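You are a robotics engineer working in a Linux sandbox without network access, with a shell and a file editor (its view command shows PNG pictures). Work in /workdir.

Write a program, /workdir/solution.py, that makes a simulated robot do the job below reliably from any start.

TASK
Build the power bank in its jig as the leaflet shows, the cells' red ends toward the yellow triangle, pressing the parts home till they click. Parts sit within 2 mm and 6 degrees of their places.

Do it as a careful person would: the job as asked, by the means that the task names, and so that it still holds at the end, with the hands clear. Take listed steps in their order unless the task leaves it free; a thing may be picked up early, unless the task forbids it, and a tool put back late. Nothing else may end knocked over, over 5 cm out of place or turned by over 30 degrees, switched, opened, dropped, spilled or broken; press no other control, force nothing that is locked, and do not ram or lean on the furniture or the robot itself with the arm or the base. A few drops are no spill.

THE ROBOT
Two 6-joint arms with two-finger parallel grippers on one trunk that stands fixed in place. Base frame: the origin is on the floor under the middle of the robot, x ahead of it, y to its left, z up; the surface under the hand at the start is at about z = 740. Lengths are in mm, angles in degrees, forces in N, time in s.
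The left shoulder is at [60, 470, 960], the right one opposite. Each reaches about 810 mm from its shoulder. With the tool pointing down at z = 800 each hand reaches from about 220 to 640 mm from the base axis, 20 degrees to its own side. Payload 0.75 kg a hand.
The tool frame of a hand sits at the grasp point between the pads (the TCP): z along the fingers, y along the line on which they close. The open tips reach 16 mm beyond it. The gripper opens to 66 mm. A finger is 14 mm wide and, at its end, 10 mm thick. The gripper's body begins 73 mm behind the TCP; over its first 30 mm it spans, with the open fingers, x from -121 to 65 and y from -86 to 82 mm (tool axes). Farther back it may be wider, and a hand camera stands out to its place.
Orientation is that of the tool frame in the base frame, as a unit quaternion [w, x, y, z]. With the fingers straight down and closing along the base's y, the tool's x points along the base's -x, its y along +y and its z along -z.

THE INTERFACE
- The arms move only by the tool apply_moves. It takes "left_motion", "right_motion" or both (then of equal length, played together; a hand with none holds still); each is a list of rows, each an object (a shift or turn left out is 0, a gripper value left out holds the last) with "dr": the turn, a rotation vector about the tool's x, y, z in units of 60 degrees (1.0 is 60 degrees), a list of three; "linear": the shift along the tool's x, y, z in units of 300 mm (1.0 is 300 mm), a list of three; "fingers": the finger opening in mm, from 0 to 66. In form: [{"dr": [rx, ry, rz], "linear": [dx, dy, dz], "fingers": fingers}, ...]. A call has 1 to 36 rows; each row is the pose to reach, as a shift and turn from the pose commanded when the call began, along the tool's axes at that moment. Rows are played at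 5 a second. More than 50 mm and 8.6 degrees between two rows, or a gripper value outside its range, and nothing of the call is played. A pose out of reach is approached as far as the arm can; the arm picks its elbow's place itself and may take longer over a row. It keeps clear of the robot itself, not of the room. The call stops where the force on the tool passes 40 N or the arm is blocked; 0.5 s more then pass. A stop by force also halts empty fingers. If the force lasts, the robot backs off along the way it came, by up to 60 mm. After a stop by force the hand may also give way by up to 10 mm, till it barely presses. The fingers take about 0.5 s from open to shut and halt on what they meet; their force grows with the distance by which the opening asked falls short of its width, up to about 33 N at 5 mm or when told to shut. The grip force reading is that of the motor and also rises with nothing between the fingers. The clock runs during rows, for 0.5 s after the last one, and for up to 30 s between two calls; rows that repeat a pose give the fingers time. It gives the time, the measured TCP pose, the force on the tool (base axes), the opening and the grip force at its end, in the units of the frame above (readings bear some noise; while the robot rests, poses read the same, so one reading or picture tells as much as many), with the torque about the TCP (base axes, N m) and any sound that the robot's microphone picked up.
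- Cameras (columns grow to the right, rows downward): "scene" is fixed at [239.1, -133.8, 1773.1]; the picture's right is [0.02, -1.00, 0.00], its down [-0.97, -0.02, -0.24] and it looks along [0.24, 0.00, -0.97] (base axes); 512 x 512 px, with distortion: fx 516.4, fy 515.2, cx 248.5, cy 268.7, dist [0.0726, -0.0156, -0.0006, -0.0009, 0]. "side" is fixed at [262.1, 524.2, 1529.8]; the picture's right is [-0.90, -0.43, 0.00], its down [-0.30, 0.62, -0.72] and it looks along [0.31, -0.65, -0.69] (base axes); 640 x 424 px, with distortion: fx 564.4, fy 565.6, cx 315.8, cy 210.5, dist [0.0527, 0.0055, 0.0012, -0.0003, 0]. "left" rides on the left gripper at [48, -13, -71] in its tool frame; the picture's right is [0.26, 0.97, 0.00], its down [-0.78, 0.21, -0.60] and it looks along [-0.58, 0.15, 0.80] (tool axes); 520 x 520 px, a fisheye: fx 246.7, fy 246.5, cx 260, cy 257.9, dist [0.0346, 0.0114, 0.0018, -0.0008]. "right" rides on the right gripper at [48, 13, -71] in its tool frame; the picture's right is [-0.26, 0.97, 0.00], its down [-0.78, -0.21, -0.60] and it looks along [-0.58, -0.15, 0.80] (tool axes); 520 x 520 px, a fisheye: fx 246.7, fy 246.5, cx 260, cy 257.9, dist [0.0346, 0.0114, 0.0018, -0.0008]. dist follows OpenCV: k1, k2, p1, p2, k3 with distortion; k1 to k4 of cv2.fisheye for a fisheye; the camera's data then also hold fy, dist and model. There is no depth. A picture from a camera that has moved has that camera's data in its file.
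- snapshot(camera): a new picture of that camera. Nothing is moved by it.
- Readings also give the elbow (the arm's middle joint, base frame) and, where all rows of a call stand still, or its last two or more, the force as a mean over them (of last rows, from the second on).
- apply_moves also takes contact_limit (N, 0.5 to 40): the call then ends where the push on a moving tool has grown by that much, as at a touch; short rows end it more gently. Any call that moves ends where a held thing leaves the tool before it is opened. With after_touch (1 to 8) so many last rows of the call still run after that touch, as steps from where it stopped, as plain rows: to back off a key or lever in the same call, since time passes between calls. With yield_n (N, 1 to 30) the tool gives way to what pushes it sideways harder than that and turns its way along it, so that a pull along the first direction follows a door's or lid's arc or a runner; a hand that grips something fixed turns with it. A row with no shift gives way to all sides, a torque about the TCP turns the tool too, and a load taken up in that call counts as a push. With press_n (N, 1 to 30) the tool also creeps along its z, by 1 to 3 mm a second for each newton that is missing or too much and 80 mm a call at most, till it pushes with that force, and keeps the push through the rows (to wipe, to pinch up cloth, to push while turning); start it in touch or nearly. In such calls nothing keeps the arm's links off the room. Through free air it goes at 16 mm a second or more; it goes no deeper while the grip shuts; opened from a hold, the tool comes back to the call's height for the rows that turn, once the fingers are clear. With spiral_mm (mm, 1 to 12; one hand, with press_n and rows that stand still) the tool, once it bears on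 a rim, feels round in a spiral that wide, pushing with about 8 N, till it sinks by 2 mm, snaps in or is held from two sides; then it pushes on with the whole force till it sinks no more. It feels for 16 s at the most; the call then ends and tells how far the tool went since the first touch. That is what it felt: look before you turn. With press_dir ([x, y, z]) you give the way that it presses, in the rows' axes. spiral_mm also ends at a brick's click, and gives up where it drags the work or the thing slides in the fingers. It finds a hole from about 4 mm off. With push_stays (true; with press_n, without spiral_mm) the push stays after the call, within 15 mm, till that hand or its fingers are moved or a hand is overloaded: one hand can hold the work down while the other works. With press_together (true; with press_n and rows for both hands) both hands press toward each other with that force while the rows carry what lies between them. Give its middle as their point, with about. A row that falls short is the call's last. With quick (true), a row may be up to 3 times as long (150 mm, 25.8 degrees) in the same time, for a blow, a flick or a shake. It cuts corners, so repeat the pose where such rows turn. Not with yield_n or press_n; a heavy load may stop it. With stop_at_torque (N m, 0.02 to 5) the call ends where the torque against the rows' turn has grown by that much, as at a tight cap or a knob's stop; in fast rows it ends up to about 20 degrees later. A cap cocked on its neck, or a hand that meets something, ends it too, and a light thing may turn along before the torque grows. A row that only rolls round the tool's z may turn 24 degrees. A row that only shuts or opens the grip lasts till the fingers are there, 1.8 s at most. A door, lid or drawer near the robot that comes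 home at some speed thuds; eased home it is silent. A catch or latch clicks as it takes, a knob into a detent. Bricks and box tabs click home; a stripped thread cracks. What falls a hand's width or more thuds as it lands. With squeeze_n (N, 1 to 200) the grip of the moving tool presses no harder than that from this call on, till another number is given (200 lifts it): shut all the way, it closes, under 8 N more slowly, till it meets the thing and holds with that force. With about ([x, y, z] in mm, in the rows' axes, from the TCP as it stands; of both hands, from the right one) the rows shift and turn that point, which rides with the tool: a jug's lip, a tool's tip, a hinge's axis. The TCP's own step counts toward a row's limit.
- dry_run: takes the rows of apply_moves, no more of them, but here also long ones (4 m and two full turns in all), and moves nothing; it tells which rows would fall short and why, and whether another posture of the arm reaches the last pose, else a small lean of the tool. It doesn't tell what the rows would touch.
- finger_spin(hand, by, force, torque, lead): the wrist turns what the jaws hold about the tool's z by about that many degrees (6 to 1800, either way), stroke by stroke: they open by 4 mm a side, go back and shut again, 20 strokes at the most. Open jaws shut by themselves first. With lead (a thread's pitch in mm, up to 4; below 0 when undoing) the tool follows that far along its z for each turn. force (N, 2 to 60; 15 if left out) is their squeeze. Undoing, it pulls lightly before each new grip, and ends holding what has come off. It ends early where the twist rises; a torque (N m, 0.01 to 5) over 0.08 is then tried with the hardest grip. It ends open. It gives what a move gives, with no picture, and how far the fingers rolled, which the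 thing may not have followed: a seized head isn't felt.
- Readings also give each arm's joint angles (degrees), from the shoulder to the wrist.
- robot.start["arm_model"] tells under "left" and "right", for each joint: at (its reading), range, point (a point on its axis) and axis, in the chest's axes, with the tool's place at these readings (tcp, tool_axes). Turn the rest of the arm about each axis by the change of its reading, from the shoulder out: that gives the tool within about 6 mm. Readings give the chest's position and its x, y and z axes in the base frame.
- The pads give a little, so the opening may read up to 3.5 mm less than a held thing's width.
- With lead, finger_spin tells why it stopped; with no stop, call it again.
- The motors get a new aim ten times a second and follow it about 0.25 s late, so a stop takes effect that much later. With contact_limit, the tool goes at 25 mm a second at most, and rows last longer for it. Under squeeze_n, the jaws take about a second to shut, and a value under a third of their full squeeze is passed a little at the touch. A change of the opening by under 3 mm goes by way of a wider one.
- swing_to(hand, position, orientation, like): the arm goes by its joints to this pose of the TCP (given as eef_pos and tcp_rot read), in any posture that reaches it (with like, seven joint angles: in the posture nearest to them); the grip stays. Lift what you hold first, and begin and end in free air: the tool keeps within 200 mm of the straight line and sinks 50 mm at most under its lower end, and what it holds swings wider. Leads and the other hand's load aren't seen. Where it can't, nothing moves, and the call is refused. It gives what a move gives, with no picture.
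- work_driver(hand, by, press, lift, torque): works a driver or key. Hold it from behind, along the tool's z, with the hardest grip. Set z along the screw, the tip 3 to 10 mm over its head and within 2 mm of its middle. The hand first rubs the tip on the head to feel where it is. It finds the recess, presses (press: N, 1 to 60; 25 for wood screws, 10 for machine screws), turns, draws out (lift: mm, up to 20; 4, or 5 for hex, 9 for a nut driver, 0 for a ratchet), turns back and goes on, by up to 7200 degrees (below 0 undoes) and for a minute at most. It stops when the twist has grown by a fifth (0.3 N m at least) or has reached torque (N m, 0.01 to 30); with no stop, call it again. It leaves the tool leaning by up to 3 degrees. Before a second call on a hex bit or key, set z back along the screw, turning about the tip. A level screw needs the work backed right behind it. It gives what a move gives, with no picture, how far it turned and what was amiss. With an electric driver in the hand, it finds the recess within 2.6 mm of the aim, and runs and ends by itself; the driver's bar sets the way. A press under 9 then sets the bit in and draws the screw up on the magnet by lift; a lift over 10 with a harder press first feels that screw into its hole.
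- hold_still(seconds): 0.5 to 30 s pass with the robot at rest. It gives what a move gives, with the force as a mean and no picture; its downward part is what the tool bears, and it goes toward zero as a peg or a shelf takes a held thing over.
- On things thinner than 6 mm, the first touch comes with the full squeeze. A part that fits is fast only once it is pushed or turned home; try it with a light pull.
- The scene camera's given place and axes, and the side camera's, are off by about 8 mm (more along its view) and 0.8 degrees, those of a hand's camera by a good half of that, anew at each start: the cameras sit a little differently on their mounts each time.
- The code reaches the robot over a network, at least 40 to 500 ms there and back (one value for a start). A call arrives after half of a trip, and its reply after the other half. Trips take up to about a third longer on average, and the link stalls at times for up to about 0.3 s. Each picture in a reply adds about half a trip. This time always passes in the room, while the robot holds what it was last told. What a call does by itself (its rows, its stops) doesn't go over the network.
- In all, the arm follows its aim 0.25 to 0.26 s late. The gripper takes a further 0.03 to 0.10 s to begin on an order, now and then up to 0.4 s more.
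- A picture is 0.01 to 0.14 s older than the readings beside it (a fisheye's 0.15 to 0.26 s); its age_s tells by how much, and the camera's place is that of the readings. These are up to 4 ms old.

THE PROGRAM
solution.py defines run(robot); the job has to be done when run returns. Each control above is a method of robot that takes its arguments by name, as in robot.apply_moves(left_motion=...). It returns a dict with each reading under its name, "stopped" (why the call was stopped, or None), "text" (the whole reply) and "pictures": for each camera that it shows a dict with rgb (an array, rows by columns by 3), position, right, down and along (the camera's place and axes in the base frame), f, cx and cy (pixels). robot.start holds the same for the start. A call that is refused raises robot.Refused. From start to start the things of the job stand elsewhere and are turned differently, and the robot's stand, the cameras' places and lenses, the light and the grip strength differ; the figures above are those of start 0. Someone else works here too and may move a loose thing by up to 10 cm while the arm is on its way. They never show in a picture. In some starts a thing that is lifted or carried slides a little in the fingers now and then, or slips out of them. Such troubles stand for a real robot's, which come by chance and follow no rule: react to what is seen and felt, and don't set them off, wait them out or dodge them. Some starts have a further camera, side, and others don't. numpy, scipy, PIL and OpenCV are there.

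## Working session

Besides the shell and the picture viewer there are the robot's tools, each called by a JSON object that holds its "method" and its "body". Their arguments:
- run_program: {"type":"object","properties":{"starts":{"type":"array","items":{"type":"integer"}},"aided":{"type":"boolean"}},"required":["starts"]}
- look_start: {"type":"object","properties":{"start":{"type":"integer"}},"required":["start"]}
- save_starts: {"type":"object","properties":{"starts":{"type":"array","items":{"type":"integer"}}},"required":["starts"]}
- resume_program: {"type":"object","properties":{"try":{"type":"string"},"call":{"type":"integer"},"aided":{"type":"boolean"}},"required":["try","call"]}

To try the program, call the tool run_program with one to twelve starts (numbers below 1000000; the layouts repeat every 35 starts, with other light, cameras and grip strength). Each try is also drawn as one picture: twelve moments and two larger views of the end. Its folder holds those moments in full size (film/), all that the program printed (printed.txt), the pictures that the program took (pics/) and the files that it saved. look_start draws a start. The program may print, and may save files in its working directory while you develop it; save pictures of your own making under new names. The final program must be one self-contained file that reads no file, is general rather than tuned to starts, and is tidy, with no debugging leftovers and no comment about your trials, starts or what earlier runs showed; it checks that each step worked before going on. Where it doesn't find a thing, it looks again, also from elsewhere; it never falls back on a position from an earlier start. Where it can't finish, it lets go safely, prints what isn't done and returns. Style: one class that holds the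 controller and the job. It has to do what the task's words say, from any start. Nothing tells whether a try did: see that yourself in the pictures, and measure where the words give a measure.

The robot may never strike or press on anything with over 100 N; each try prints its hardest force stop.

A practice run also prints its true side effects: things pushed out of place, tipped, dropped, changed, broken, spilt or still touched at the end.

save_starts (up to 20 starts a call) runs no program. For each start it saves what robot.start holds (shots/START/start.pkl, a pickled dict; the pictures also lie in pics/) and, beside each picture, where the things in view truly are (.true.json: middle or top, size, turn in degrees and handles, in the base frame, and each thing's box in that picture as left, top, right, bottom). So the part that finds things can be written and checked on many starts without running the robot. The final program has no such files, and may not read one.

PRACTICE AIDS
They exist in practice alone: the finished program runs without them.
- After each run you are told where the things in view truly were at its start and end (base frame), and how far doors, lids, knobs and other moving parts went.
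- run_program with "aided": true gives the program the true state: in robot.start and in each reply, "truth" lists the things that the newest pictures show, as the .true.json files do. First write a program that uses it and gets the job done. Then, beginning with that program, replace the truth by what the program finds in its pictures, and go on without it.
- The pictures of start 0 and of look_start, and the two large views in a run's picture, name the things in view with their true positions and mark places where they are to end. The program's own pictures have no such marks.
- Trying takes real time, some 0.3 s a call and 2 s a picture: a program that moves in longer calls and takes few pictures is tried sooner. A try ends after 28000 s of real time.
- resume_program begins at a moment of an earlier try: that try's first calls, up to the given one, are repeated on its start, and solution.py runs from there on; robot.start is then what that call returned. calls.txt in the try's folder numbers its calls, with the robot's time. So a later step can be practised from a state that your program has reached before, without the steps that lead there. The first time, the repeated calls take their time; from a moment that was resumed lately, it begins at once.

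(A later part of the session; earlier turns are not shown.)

```bash
cd /workdir; for d in runs/043_start*; do echo == $d; grep -E "LOAD|POPPED|REMEDY|LIFTED|LOWERED|LET GO|pop|snap|pressed|push" $d/log.txt | cut -c1-170 | head -70; done
```

```text
== runs/043_start13
      [140]  snap
 141   418  pressed charge board -0.0 clicked TRUE(296 50 771 h0 t0)
      [173]  snap
 173   497   push right 2.6666666666666665 [-0.19 -0.23 -0.1 ] [0.8 2.3 6.6]
 174   499  pressed indicator -0.1 clicked TRUE(295 57 775 h-1 t0)
 209   589   push left 2.1666666666666665 [ 0.27 -0.45  0.62] [ 2.7 -4.1  6.4]
 210   591   push left 4.333333333333333 [-0.54  0.57  0.34] [ 1.  -1.   8.2]
 211   593   push left 6.5 [ 0.38  0.96 -0.55] [ 1.6 -1.  11.6]
      [212]  snap
 212   595   push left 8.666666666666666 [ 0.85  0.12 -1.69] [  6.4 -10.9  16.5]
 213   597  pressed button -1.7 clicked TRUE(295 38 777 h-132 t0)
 213   597 LOAD 3.0
 218   611   push left 4.0 [-0.23  1.01 -0.62] [-1.   1.6  6. ]
 219   613   push left 6.0 [-0.25  0.98 -0.83] [ 1.9 -3.6 10.1]
      [220]  pop
 220   615   push left 8.0 [ 0.13  0.49 -1.12] [ 6.  -9.6 16. ]
 221   618  pressed button -1.1  TRUE(295 39 777 h-132 t0)
 221   618 POPPED 1
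      [228]  pop, snap
 229   636  LIFTED 5 [0.04 0.25 2.15] 7.8 ['TRUE(295 51 771 h0 t2)', 'TRUE(295 58 775 h0 t2)', 'TRUE(295 39 780 h-132 t0)']
 230   638  LOWERED [ 0.1  -0.69  2.38] [  8.7 -12.1  -3. ]
 234   644  LET GO ['TRUE(295 50 771 h0 t0)', 'TRUE(295 57 775 h0 t0)', 'TRUE(296 38 778 h-132 t0)']
 237   654  pressed indicator 1.2 clicked TRUE(295 57 775 h0 t0)
 237   654 REMEDY 5 loose 1
 245   675  LIFTED 10 [0.79 1.02 5.87] 8.0 ['TRUE(296 50 771 h0 t0)', 'TRUE(296 57 775 h0 t0)', 'TRUE(298 39 784 h-131 t1)']
 246   678  LOWERED [ 1.64 -0.5   2.14] [ 1.  -1.7  5.3]
 250   684  LET GO ['TRUE(296 50 771 h0 t0)', 'TRUE(296 57 775 h0 t0)', 'TRUE(296 39 778 h-115 t0)']
 254   695   push left 2.6666666666666665 [ 0.05 -0.1   0.84] [-1.6  1.   5.6]
 255   697   push left 5.333333333333333 [ 0.03 -0.1   0.53] [ 4.6 -9.3 11.6]
 256   699   push left 8.0 [ 0.03 -0.1   0.43] [ 3.4 -5.  13.7]
 257   701   push left 10.666666666666666 [ 0.01 -0.1   0.43] [ 2.2 -5.9 18. ]
 258   703   push left 13.333333333333332 [-0.06 -0.04  0.46] [-4.3  6.2 15.4]
 259   705   push left 16.0 [-0.27 -0.34  0.26] [  6.7 -10.6  21.3]
 260   707  pressed indicator 0.3  TRUE(295 57 775 h0 t0)
 260   707 REMEDY 10 loose 1
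 268   728  LIFTED 20 [-0.74  1.64 14.79] 8.2 ['TRUE(295 50 771 h0 t0)', 'TRUE(295 57 775 h0 t0)', 'TRUE(295 40 793 h-114 t1)']
 269   733  LOWERED [0.48 0.27 1.53] [-0.8  1.4  5.4]
 273   739  LET GO ['TRUE(296 50 771 h0 t0)', 'TRUE(296 57 775 h0 t0)', 'TRUE(296 39 778 h-114 t0)']
 277   750   push left 2.6666666666666665 [-1.19 -0.16  0.37] [-2.3  1.3 10.7]
 278   752   push left 5.333333333333333 [-1.09 -0.06  0.17] [ 1.1 -3.9 14.5]
 279   754   push left 8.0 [-1.07 -0.06  0.18] [-5.3  8.8 13.5]
 280   756   push left 10.666666666666666 [-1.08 -0.06  0.08] [ 1.4 -3.9 18.1]
 281   758   push left 13.333333333333332 [-1.08 -0.06  0.08] [-5.2  6.5 19.7]
 282   760   push left 16.0 [-0.75 -0.04  0.13] [ 4.9 -9.5 24.7]
 283   762  pressed indicator 0.1  TRUE(296 57 775 h0 t0)
 283   762 REMEDY 20 loose 1
== runs/043_start14
      [135]  snap
 135   419   push left 3.3333333333333335 [-0.1  -0.35  0.75] [-2.1  3.7  3.6]
 136   422  pressed charge board 0.7 clicked TRUE(295 200 771 h0 t0)
      [158]  snap
 192   579   push left 2.1666666666666665 [ 0.41 -0.02 -0.01] [-2.   1.3  6.4]
 193   581   push left 4.333333333333333 [ 0.19  0.7  -0.39] [ 1.7 -0.3  8.6]
 194   583   push left 6.5 [-0.04  1.02 -0.87] [ 1.6 -2.  10.8]
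 195   586   push left 8.666666666666666 [-0.13  1.12 -1.3 ] [-0.4  1.1 12. ]
 196   588   push left 10.833333333333332 [-0.13  0.81 -2.3 ] [ 4.2 -5.  15.9]
 197   590   push left 13.0 [-0.01  0.47 -2.54] [ 3.4 -0.4 17.9]
 198   593  pressed button -2.5  TRUE(296 187 778 h-130 t0)
 208   626   push left 2.1666666666666665 [-0.35  0.03  1.76] [ 2.4 -3.   4.4]
 209   628   push left 4.333333333333333 [-1.51  1.23 -1.32] [ 1.6 -1.1  5.1]
 210   630   push left 6.5 [-1.87  1.29 -4.91] [ 1.7 -2.8  5.7]
 211   632   push left 8.666666666666666 [-1.71  1.1  -5.91] [-4.9  5.6 15. ]
 212   634   push left 10.833333333333332 [-1.73  0.99 -6.11] [-0.4  0.4 18.8]
 213   636   push left 13.0 [-1.67  0.91 -6.31] [ 0.2 -2.2 21.4]
 214   639  pressed button -6.3  TRUE(296 188 778 h-135 t0)
 226   682   push left 2.1666666666666665 [-0.46  0.85  1.46] [-3.8  4.1  3.6]
 227   684   push left 4.333333333333333 [-0.98  0.87  0.37] [-2.9  3.3  8.2]
 228   686   push left 6.5 [-0.06  0.62 -0.03] [ 2.1 -2.3 12.5]
 229   688   push left 8.666666666666666 [-0.27  0.24 -0.94] [ 3.3 -4.1 13.7]
      [230]  snap
 230   690   push left 10.833333333333332 [ 0.38 -0.64 -0.94] [ 1.2 -2.6 17.6]
 231   693  pressed button -0.9 clicked TRUE(296 188 777 h-133 t0)
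 231   693 LOAD 3.0
 235   704   push left 4.0 [-0.25 -0.02 -0.21] [-3.5  4.3  7.7]
 236   707   push left 6.0 [-0.41  0.08 -0.3 ] [-0.9  1.  12. ]
 237   709   push left 8.0 [-0.6   0.09 -0.3 ] [-1.   1.4 14. ]
 238   711   push left 10.0 [-0.55  0.08 -0.41] [-1.   1.5 15.7]
 239   713   push left 12.0 [-0.72  0.32 -0.49] [ 1.6 -1.7 18.2]
      [240]  pop
 240   715   push left 14.0 [-0.89  0.83 -0.97] [-1.6  0.8 17.4]
 241   718  pressed button -1.0  TRUE(295 189 777 h-133 t0)
 241   718 POPPED 1
 248   736  LIFTED 5 [ 1.06 -1.26  5.94] 7.9 ['TRUE(296 199 776 h0 t0)', 'TRUE(296 206 780 h0 t0)', 'TRUE(296 187 783 h-133 t0)']
 249   740  LOWERED [ 0.38 -0.66  1.69] [ 2.8 -2.9  5.5]
 253   746  LET GO ['TRUE(296 200 772 h0 t0)', 'TRUE(296 207 776 h0 t0)', 'TRUE(296 188 778 h-133 t0)']
 258   762   push left 2.6666666666666665 [0.03 0.65 0.57] [-3.4  3.9  5.5]
 259   764   push left 5.333333333333333 [0.17 0.29 0.26] [ 3.4 -3.4 11. ]
 260   766   push left 8.0 [0.07 0.29 0.06] [-0.4  1.3 12.2]
 261   768   push left 10.666666666666666 [ 0.22  0.07 -0.14] [ 2.6 -3.3 16.2]
 262   770   push left 13.333333333333332 [ 0.17 -0.   -0.34] [ 4.6 -5.6 19.9]
 263   772   push left 16.0 [ 0.32 -0.36 -0.35] [ 6.2 -6.8 24.4]
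 264   775  pressed indicator -0.3  TRUE(295 207 774 h0 t0)
 264   775 REMEDY 5 loose 1
 272   797  LIFTED 10 [-0.43 -0.05 10.33] 7.8 ['TRUE(295 200 782 h0 t1)', 'TRUE(295 207 786 h0 t1)', 'TRUE(295 188 788 h-133 t1)']
 273   802  LOWERED [ 0.05 -0.33  1.48] [ 1.1 -0.4  5.5]
 277   808  LET GO ['TRUE(295 200 772 h-1 t0)', 'TRUE(295 207 776 h0 t0)', 'TRUE(295 188 778 h-133 t0)']
 281   820   push left 2.6666666666666665 [0.04 0.1  1.13] [ 1.  -0.8  5.6]
 282   822   push left 5.333333333333333 [-0.38  0.51  0.04] [ 0.9 -1.7  8.4]
 283   824   push left 8.0 [ 0.05 -0.04 -0.46] [ 3.8 -3.3 14.2]
 284   827   push left 10.666666666666666 [ 0.25 -0.39 -0.27] [ 2.4 -2.1 18.5]
 285   829   push left 13.333333333333332 [ 0.05 -0.29 -0.27] [ 5.5 -6.  18.1]
 286   831   push left 16.0 [-0.01 -0.07 -0.36] [ 2.7 -2.1 19.8]
 287   833  pressed indicator -0.4  TRUE(295 208 774 h1 t0)
 287   833 REMEDY 10 loose 1
 294   852  LIFTED 20 [ 0.03  1.23 20.1 ] 7.9 ['TRUE(296 200 791 h0 t1)', 'TRUE(295 207 795 h1 t1)', 'TRUE(295 188 797 h-133 t1)']
 296   860  LOWERED [-0.36  0.18  1.12] [ 1.3 -1.1  6. ]
 300   866  LET GO ['TRUE(296 200 772 h0 t0)', 'TRUE(296 207 776 h1 t0)', 'TRUE(296 188 778 h-133 t0)']
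 304   879   push left 2.6666666666666665 [-0.3  -0.12  1.55] [ 2.5 -1.8  6.4]
 305   881   push left 5.333333333333333 [-0.8   0.37  0.46] [ 3.8 -4.6  8.6]
 306   883   push left 8.0 [-0.5   0.04 -0.04] [ 5.2 -5.8 14.6]
 307   885   push left 10.666666666666666 [-0.24 -0.24  0.06] [ 1.1 -1.4 16. ]
 308   887   push left 13.333333333333332 [-0.25 -0.14 -0.04] [ 3.7 -5.7 20.7]
 309   890   push left 16.0 [-0.04 -0.07 -0.24] [ 5.4 -7.4 21.2]
 310   892  pressed indicator -0.2  TRUE(295 208 774 h0 t0)
 310   892 REMEDY 20 loose 1
== runs/043_start17
      [127]  snap
 127   391   push right 3.3333333333333335 [-0.3  -0.13 -1.12] [3.2 7.  8.1]
 128   393  pressed charge board -1.1 clicked TRUE(346 0 771 h-1 t0)
      [159]  snap
 159   481   push right 2.6666666666666665 [-1.04 -1.05 -1.11] [-6.  -8.9  4.6]
 160   484  pressed indicator -1.1 clicked TRUE(346 7 775 h-1 t0)
 190   565   push right 2.1666666666666665 [-0.3  -1.22 -0.16] [-4.5 -6.6  4. ]
 191   567   push right 4.333333333333333 [-0.41 -0.33 -0.58] [4.7 7.  9.1]
      [192]  snap
 192   569   push right 6.5 [-0.06 -0.27 -1.56] [2.8 3.  9.1]
      [193]  pop
 193   572  pressed button -1.6 clicked TRUE(345 -13 777 h-10 t0)
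 193   572 POPPED 1
 205   609  LIFTED 5 [0.57 0.7  1.87] 7.9 ['TRUE(346 0 773 h0 t0)', 'TRUE(346 7 777 h0 t0)', 'TRUE(346 -12 779 h-10 t0)']
 206   611  LOWERED [ 0.81 -0.02  1.8 ] [  9.9 -14.1  -2.4]
 210   617  LET GO ['TRUE(346 -1 772 h0 t0)', 'TRUE(346 6 776 h-1 t0)', 'TRUE(346 -13 778 h-10 t0)']
 215   633   push left 2.6666666666666665 [0.39 0.73 0.12] [-2.   4.6  6.1]
 216   635   push left 5.333333333333333 [ 0.38  0.48 -0.17] [-8.8 13.4  9.4]
 217   638   push left 8.0 [ 0.57  0.14 -0.35] [  7.  -12.6  14.9]
 218   640   push left 10.666666666666666 [ 0.7  -0.09 -0.42] [  7.5 -12.8  15.2]
 219   642   push left 13.333333333333332 [ 0.57  0.14 -0.45] [-3.3  4.3 16.8]
 220   644   push left 16.0 [ 0.45  0.22 -0.46] [-4.4  7.4 19.7]
 221   647  pressed indicator -0.5  TRUE(345 7 774 h-1 t0)
 221   647 REMEDY 5 loose 1
 229   670  LIFTED 10 [ 0.73 -0.85  8.37] 7.5 ['TRUE(347 0 779 h1 t0)', 'TRUE(347 7 783 h0 t0)', 'TRUE(348 -12 785 h-9 t0)']
 230   674  LOWERED [ 1.5  -1.07  4.55] [ 5.2 -6.8  8.1]
 234   680  LET GO ['TRUE(348 -1 775 h1 t9)', 'TRUE(347 7 779 h0 t9)', 'TRUE(347 -12 783 h-9 t9)']
 238   692   push left 2.6666666666666665 [-0.37 -0.02  2.29] [ 0.9 -2.   3.4]
 239   694   push left 5.333333333333333 [-0.67  1.18 -0.38] [-1.6  1.4  8.9]
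 240   697   push left 8.0 [-0.15  0.65 -0.82] [ 5.8 -8.6 14.9]
 241   699   push left 10.666666666666666 [ 0.23  0.31 -0.91] [  7.6 -12.1  17.5]
 242   701   push left 13.333333333333332 [ 0.58  0.09 -0.93] [-4.9  8.4 18.1]
 243   703   push left 16.0 [ 0.28  0.62 -1.05] [-8.3 14.6 18.2]
 244   706  pressed indicator -1.0  TRUE(346 7 774 h0 t0)
 244   706 REMEDY 10 loose 1
 252   728  LIFTED 20 [-0.33  1.97 14.14] 8.0 ['TRUE(347 2 785 h-1 t1)', 'TRUE(347 9 789 h-1 t1)', 'TRUE(347 -11 792 h-10 t1)']
 253   734  LOWERED [ 1.22 -0.34  3.31] [ 4.  -6.   8.9]
 257   740  LET GO ['TRUE(348 -1 773 h1 t6)', 'TRUE(347 6 777 h0 t6)', 'TRUE(347 -13 780 h-9 t6)']
 263   759   push left 2.6666666666666665 [-0.49  0.3  -0.54] [-10.7  17.1   5.2]
 264   761   push left 5.333333333333333 [-0.29  0.2  -0.84] [ 0.2  0.2 11.1]
 265   763   push left 8.0 [-0.11  0.1  -1.04] [-2.8  3.4 12.9]
 266   765   push left 10.666666666666666 [ 0.08 -0.09 -1.14] [-3.   3.7 15.2]
 267   768   push left 13.333333333333332 [ 0.11 -0.07 -1.18] [ 1.5 -2.3 18.1]
 268   770   push left 16.0 [ 0.12  0.12 -1.18] [-2.3  4.7 19.5]
 269   773  pressed indicator -1.2  TRUE(345 7 774 h0 t0)
 269   773 REMEDY 20 loose 1
== runs/043_start30
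      [136]  snap
 138   401  pressed charge board 3.6 clicked TRUE(295 50 771 h0 t0)
      [156]  snap
 191   529   push left 2.1666666666666665 [ 0.2   1.03 -1.6 ] [-1.6  4.7  5.8]
 192   531   push left 4.333333333333333 [ 0.31  0.8  -1.88] [-0.2  2.  10.5]
 193   532   push left 6.5 [ 0.41  0.8  -2.38] [-0.2  1.1 10.4]
 194   534   push left 8.666666666666666 [ 0.53  1.25 -3.65] [ 4.7 -8.7 15.8]
 195   536   push left 10.833333333333332 [ 1.93  3.82 -4.9 ] [ 2.   1.1 18.8]
 196   538   push left 13.0 [ 1.83  3.9  -5.  ] [-2.9  6.9 19.7]
      [197]  pop
 197   541  pressed button -5.0  TRUE(296 38 778 h120 t0)
      [208]  snap
 219   604   push left 2.1666666666666665 [-0.26  1.2  -0.33] [ 0.8 -2.   8. ]
      [220]  snap
 220   606   push left 4.333333333333333 [-0.55  1.41 -1.72] [ 1.6 -1.5 10.8]
 221   608  pressed button -1.7 clicked TRUE(296 38 777 h119 t0)
 221   608 LOAD 3.0
 225   616   push left 4.0 [ 0.13 -0.01 -1.24] [-0.9  0.1  6.2]
 226   618   push left 6.0 [ 0.01 -0.15 -1.44] [ 2.4 -2.6  9.9]
 227   620   push left 8.0 [-0.01  0.08 -1.55] [ 2.9 -5.1 12.9]
 228   622   push left 10.0 [ 0.01  0.09 -1.64] [ 2.4 -3.5 12.6]
 229   624   push left 12.0 [ 0.    0.29 -1.74] [ 3.7 -6.1 14.9]
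 230   626   push left 14.0 [-0.07  0.37 -1.73] [ 2.9 -4.4 17.2]
 231   628   push left 16.0 [ 0.15  0.31 -1.81] [  7.2 -11.7  20. ]
      [232]  pop
 232   630   push left 18.0 [-0.07  1.04 -2.12] [ 3.8 -5.9 21.5]
 233   632  pressed button -2.1  TRUE(295 39 777 h119 t0)
 233   632 POPPED 1
 240   650  LIFTED 5 [0.08 0.51 3.46] 8.2 ['TRUE(295 51 774 h0 t0)', 'TRUE(295 58 778 h0 t0)', 'TRUE(295 39 781 h119 t0)']
 241   652  LOWERED [0.48 0.28 0.96] [ 0.4 -1.   6.2]
 245   658  LET GO ['TRUE(295 51 772 h0 t0)', 'TRUE(295 58 776 h0 t0)', 'TRUE(295 39 778 h119 t0)']
 249   669   push left 2.6666666666666665 [-0.27  0.82  0.25] [ 2.1 -4.7  6.5]
 250   671   push left 5.333333333333333 [-0.26  0.68 -0.03] [-1.4  1.5 10.1]
 251   672   push left 8.0 [ 0.03  0.03 -0.41] [ 3.4 -8.5 16.3]
 252   674   push left 10.666666666666666 [ 0.03 -0.   -0.49] [ 2.1 -3.4 16.4]
 253   676   push left 13.333333333333332 [ 0.05  0.16 -0.46] [ 0.4  1.8 18.5]
 254   678   push left 16.0 [ 0.05  0.12 -0.44] [ 5.1 -9.9 21.5]
 255   680  pressed indicator -0.4  TRUE(295 58 774 h0 t0)
 255   680 REMEDY 5 loose 1
 261   694  LIFTED 10 [ 0.19 -0.07  8.29] 7.8 ['TRUE(296 51 779 h0 t1)', 'TRUE(296 58 783 h0 t1)', 'TRUE(296 39 785 h120 t1)']
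 262   697  LOWERED [ 0.8  -0.45  3.3 ] [ 0.5 -0.5  7.8]
 266   704  LET GO ['TRUE(296 50 772 h0 t0)', 'TRUE(296 57 776 h0 t0)', 'TRUE(296 38 778 h120 t0)']
 271   718   push left 2.6666666666666665 [-0.23  0.56  0.94] [ 0.7 -3.4  6.9]
 272   720   push left 5.333333333333333 [-0.56  0.65 -0.06] [-4.8  8.6  8.9]
 273   722   push left 8.0 [-0.46  0.64 -0.16] [ 0.1 -1.7 12.6]
 274   724   push left 10.666666666666666 [-0.25  0.41 -0.24] [-5.1  7.  14.8]
 275   726   push left 13.333333333333332 [-0.03  0.22 -0.49] [ 4.6 -9.1 19.3]
 276   728   push left 16.0 [-0.03  0.19 -0.32] [  5.4 -10.   21.6]
 277   730  pressed indicator -0.3  TRUE(296 58 774 h0 t0)
 277   730 REMEDY 10 loose 1
 284   747  LIFTED 20 [-0.05  1.18 17.51] 8.2 ['TRUE(297 51 788 h0 t2)', 'TRUE(297 58 792 h0 t2)', 'TRUE(297 39 795 h119 t2)']
 286   753  LOWERED [ 0.92 -0.65  3.41] [ 1.7 -1.2  6.5]
 290   760  LET GO ['TRUE(295 51 772 h0 t0)', 'TRUE(295 58 776 h0 t0)', 'TRUE(295 39 778 h119 t0)']
 294   770   push left 2.6666666666666665 [-0.19  0.57 -0.47] [ 1.8 -4.3  5.8]
 295   772   push left 5.333333333333333 [-0.1   0.22 -0.94] [ 4.9 -9.  13. ]
 296   774   push left 8.0 [-0.18  0.15 -1.1 ] [  5.3 -11.4  14.4]
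 297   776   push left 10.666666666666666 [-0.07  0.11 -0.98] [ 2.7 -5.4 17.6]
 298   778   push left 13.333333333333332 [-0.04  0.09 -1.01] [  5.3 -10.5  18.7]
 299   780   push left 16.0 [-0.12  0.1  -1.06] [ 5.5 -9.6 21.8]
 300   782  pressed indicator -1.1  TRUE(295 58 774 h0 t0)
 300   782 REMEDY 20 loose 1
== runs/043_start32
      [130]  snap
 131   356  pressed charge board 1.3 clicked TRUE(296 200 771 h0 t0)
      [161]  snap
 161   425   push left 2.6666666666666665 [0.18 0.54 0.69] [-2.7  3.4  5.3]
 162   427  pressed indicator 0.7 clicked TRUE(295 207 775 h0 t0)
 193   502   push left 2.1666666666666665 [-0.29  0.49  0.34] [ 3.  -3.4  9.1]
      [194]  snap
 194   504   push left 4.333333333333333 [-0.47  0.47 -0.66] [0.4 0.9 8.1]
 195   506  pressed button -0.7 clicked TRUE(295 188 777 h-168 t0)
 195   506 LOAD 3.0
 199   514   push left 4.0 [-0.39  0.19 -0.46] [ 1.7 -2.1 11. ]
 200   516   push left 6.0 [-0.35  0.2  -0.66] [ 1.4 -0.8 11.4]
 201   518   push left 8.0 [-0.18  0.09 -0.87] [ 3.5 -4.3 15.5]
      [202]  pop
 202   520   push left 10.0 [ 0.02  0.59 -1.27] [ 5.  -6.  18.2]
 203   522  pressed button -1.3  TRUE(295 189 777 h-168 t0)
 203   522 POPPED 1
 212   545  LIFTED 5 [0.53 0.12 4.4 ] 7.8 ['TRUE(296 200 775 h0 t0)', 'TRUE(296 207 779 h0 t0)', 'TRUE(296 188 782 h-168 t0)']
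 213   548  LOWERED [ 0.56 -0.08  0.7 ] [ 1.6 -1.1  6.8]
 217   554  LET GO ['TRUE(296 200 772 h0 t0)', 'TRUE(296 207 776 h0 t0)', 'TRUE(296 188 778 h-168 t0)']
 221   564   push left 2.6666666666666665 [-0.4  -0.2   1.35] [ 0.8 -1.6  5.7]
 222   566   push left 5.333333333333333 [-0.62 -0.13  0.76] [ 1.  -2.2  9.4]
 223   568   push left 8.0 [-0.37 -0.46  0.27] [ 2.5 -5.1 14.9]
 224   569   push left 10.666666666666666 [-0.28 -0.35 -0.03] [ 4.3 -6.3 18.8]
 225   571   push left 13.333333333333332 [-0.16 -0.39 -0.11] [ 5.8 -5.6 22.1]
 226   573   push left 16.0 [-0.19 -0.52 -0.2 ] [ 7.5 -8.4 23.2]
 227   575  pressed indicator -0.2  TRUE(295 208 774 h0 t0)
 227   575 REMEDY 5 loose 1
 233   589  LIFTED 10 [-0.38  0.34  9.6 ] 7.7 ['TRUE(295 201 780 h0 t1)', 'TRUE(295 208 784 h0 t1)', 'TRUE(295 189 787 h-168 t0)']
 234   592  LOWERED [ 0.23 -0.07  1.71] [ 1.8 -0.9  6.8]
 238   598  LET GO ['TRUE(295 200 772 h0 t0)', 'TRUE(295 207 776 h0 t0)', 'TRUE(295 188 778 h-168 t0)']
 242   609   push left 2.6666666666666665 [-0.02  0.27  1.47] [ 2.3 -1.8  9.4]
 243   610   push left 5.333333333333333 [-0.23  0.25  1.38] [ 0.7 -1.1 10.3]
 244   612   push left 8.0 [-0.23  0.25  1.18] [ 3.7 -4.6 15.6]
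 245   614   push left 10.666666666666666 [-0.01  0.03  0.88] [-1.6  3.  16.8]
 246   616   push left 13.333333333333332 [0.11 0.01 0.79] [ 3.  -3.8 21. ]
 247   618   push left 16.0 [0.1  0.01 0.79] [ 2.4 -3.3 25.1]
 248   620  pressed indicator 0.8  TRUE(295 207 774 h0 t0)
 248   620 REMEDY 10 loose 1
      [254]  pop
 256   640  LIFTED 20 [ 0.27 -0.47 20.08] 8.0 ['TRUE(296 201 770 h0 t0)', 'TRUE(296 208 774 h0 t0)', 'TRUE(297 188 797 h-167 t0)']
 258   646  LOWERED [ 0.65 -0.27  1.11] [ 1.5 -0.5  5.7]
      [259]  snap
 262   651  LET GO ['TRUE(296 201 770 h0 t0)', 'TRUE(296 208 774 h0 t0)', 'TRUE(297 189 778 h-167 t0)']
 265   661  pressed indicator 1.1 clicked TRUE(296 208 774 h0 t0)
 265   661 REMEDY 20 loose 1
== runs/043_start8
      [156]  snap
 157   433  pressed charge board 2.3 clicked TRUE(296 200 771 h0 t0)
      [190]  snap
 190   509   push left 2.6666666666666665 [ 0.69 -0.47  1.27] [ 1.5 -0.6  7.9]
 191   511  pressed indicator 1.3 clicked TRUE(296 207 775 h-1 t0)
 225   594   push left 2.1666666666666665 [-0.24  1.16  0.57] [-3.4  4.4  6.9]
 226   596   push left 4.333333333333333 [-0.34  1.26  0.37] [ 1.  -0.2  9.8]
 227   598   push left 6.5 [-0.74  0.83  0.14] [-0.5  3.  11.8]
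 228   600   push left 8.666666666666666 [-0.99  1.58 -0.62] [ 1.  -1.2 10.4]
 229   602   push left 10.833333333333332 [-0.59  1.2  -1.03] [ 0.2  0.1 17.3]
      [230]  snap
 230   604   push left 13.0 [-0.93  1.19 -1.15] [ 1.8 -2.2 20.1]
 231   606  pressed button -1.1 clicked TRUE(295 188 777 h-25 t0)
 231   606 LOAD 3.0
 235   615   push left 4.0 [-0.73  0.94  0.11] [-4.1  2.1  6.8]
 236   617   push left 6.0 [-0.54  0.97 -0.09] [-3.7  3.2  9.3]
 237   619   push left 8.0 [-0.48  0.82 -0.31] [ 3.2 -3.6 15.2]
 238   620   push left 10.0 [-0.52  0.81 -0.42] [ 4.8 -4.2 16.6]
      [239]  pop
 239   622   push left 12.0 [-0.44  1.1  -0.83] [ 2.  -0.5 15.7]
 240   625  pressed button -0.8  TRUE(295 188 777 h-24 t0)
 240   625 POPPED 1
 249   649  LIFTED 5 [-0.15  0.52  5.11] 8.1 ['TRUE(296 201 775 h1 t1)', 'TRUE(296 208 779 h0 t1)', 'TRUE(296 189 782 h-23 t1)']
 250   652  LOWERED [ 0.22 -1.02  1.3 ] [ 2.3 -1.2  6.2]
 254   657  LET GO ['TRUE(296 199 772 h0 t0)', 'TRUE(296 206 776 h0 t0)', 'TRUE(296 187 778 h-24 t0)']
 260   674   push left 2.6666666666666665 [ 0.07 -0.4   1.07] [-3.5  4.4  8.5]
 261   676   push left 5.333333333333333 [ 0.05 -0.16  0.97] [ 1.  -0.9 11.8]
 262   678   push left 8.0 [-0.46  0.17  0.86] [-3.1  4.1 12. ]
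 263   680   push left 10.666666666666666 [-0.45  0.37  0.86] [-2.   2.3 14. ]
 264   682   push left 13.333333333333332 [-0.36  0.37  0.76] [ 0.5 -2.9 20.3]
 265   684   push left 16.0 [ 0.03 -0.21  0.57] [ 5.1 -4.8 25.4]
 266   686  pressed indicator 0.6  TRUE(295 207 774 h0 t0)
 266   686 REMEDY 5 loose 1
 273   703  LIFTED 10 [-0.16  1.03  8.82] 8.0 ['TRUE(295 200 779 h0 t0)', 'TRUE(295 207 783 h0 t0)', 'TRUE(295 188 786 h-24 t0)']
 274   706  LOWERED [-0.09 -0.62  1.48] [ 2.3 -2.   7.6]
 278   711  LET GO ['TRUE(295 200 772 h1 t0)', 'TRUE(295 207 776 h0 t0)', 'TRUE(295 188 778 h-23 t0)']
 282   722   push left 2.6666666666666665 [0.23 0.31 1.14] [-0.8 -0.2  4.4]
 283   724   push left 5.333333333333333 [0.17 0.65 0.83] [ 0.4  0.9 10.7]
 284   726   push left 8.0 [0.26 0.51 0.64] [ 1.4 -1.6 13.8]
 285   728   push left 10.666666666666666 [0.33 0.26 0.44] [ 2.  -1.5 19.5]
 286   730   push left 13.333333333333332 [0.37 0.07 0.34] [ 5.2 -6.7 21.5]
 287   732   push left 16.0 [ 0.34 -0.11  0.26] [ 1.2 -1.  22.9]
 288   734  pressed indicator 0.3  TRUE(295 207 774 h0 t0)
 288   734 REMEDY 10 loose 1
 295   751  LIFTED 20 [ 0.53  1.08 18.53] 7.9 ['TRUE(295 201 789 h1 t0)', 'TRUE(295 208 793 h1 t0)', 'TRUE(296 189 796 h-23 t0)']
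 297   757  LOWERED [ 0.34 -0.14  1.28] [ 2.2 -2.3  6.4]
 301   763  LET GO ['TRUE(296 200 772 h1 t0)', 'TRUE(295 207 776 h0 t0)', 'TRUE(296 188 778 h-23 t0)']
 305   773   push left 2.6666666666666665 [0.13 0.32 1.15] [ 3.5 -4.5  8.9]
 306   775   push left 5.333333333333333 [0.3  0.31 0.75] [ 0.9 -1.  12.3]
 307   777   push left 8.0 [0.07 0.41 0.75] [ 1.8 -2.1 15.4]
 308   779   push left 10.666666666666666 [0.32 0.16 0.65] [ 0.5 -2.2 19.1]
 309   781   push left 13.333333333333332 [0.32 0.03 0.66] [ 4.2 -5.  22.2]
 310   783   push left 16.0 [0.22 0.23 0.56] [ 3.7 -5.3 23.1]
 311   785  pressed indicator 0.6  TRUE(296 207 774 h-1 t0)
 311   785 REMEDY 20 loose 1
```

```bash
cd /workdir; cat sol_pop.py | head -150; wc -l src/*.py
```

```text
import sys,os; sys.path.insert(0,'/workdir')
from lib.trace import *
Quiet.cap=1350
class X(Traced):
    def lift_high(s,part,height):
        hold=s.easiest_hold(part,part.pose,s.relief_around(part))
        arm,touch,grip=hold.arm,hold.grip.touch,inverse(part.pose)@hold.pose@hold.grip.pose
        s.take_turn(arm);s.travel(arm,shift(z=14)@part.pose@grip,hold.gap)
        s.refit_assembly(s.look(arm),part.pose[:3,3])
        s.settle(arm,shift(z=-1)@part.pose@grip,touch,0.6)
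        s.set_gap(arm,0,squeeze_n=15);tool=s.hand(arm)
        s.move(arm,shift(z=height+1)@tool,stride=0.8,free=False)
        s.snapshot(arm);s.log(' LIFTED',height,s.miss(arm,tool,touch),arm.gap,[s.true(p) for p in s.parts[5:8]])
        s.move(arm,shift(z=1)@tool,stride=0.8,free=False)
        s.log(' LOWERED',s.miss(arm,tool,touch),arm.force)
        s.release(arm,hold.gap);s.snapshot(arm);s.log(' LET GO',[s.true(p) for p in s.parts[5:8]])
    def load_button(s,y,force):
        b=s.parts[7];k=b.kind;keep=k.press,k.force;k.press,k.force=(0,y,7.5),force;s.step=new_step();n=s.clicks
        def bear(arm,pose,point,most):
            for f in np.arange(4,most+0.1,2):
                if s.clicks==n:s.push(arm,pose,point,f)
        s.bear_down=bear;s.log('LOAD',y)
        s.press(b);del s.bear_down;k.press,k.force=keep
        return s.clicks<n
    def run(s):
        s.persist(s.prepare);view=s.overview();P=s.parts
        for i in (0,5,6,7):s.lose(P[i]);s.find(P[i],view)
        P[7].kind.press=(0,3.0,7.5)
        for i in (0,5,6,7):s.build_in(P[i]);P[i].done=True
        heights=[5,10,20]
        while heights:
            for y in (3.0,1.5,-1,-3):
                if s.loose>0 or s.load_button(y,18):break
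            s.log('POPPED',s.loose)
            if s.loose<=0:return
            for h in heights:
                s.step=new_step()
                try:
                    s.lift_high(P[7],h)
                    if s.loose>0:s.press(P[6])
                except Mishap:s.recover()
                s.log('REMEDY',h,'loose',s.loose)
                if s.loose<=0:break
            else:return
def run(robot): go(robot,X)
    85 src/a_head.py
    61 src/b_solids.py
    88 src/c_models.py
   257 src/d_vision.py
    76 src/e_arms.py
   231 src/f_grips.py
   202 src/g_search.py
   303 src/h_control.py
   359 src/i_sight.py
   209 src/j_plan.py
   413 src/k_job.py
   123 src/l_run.py
  2407 total
```

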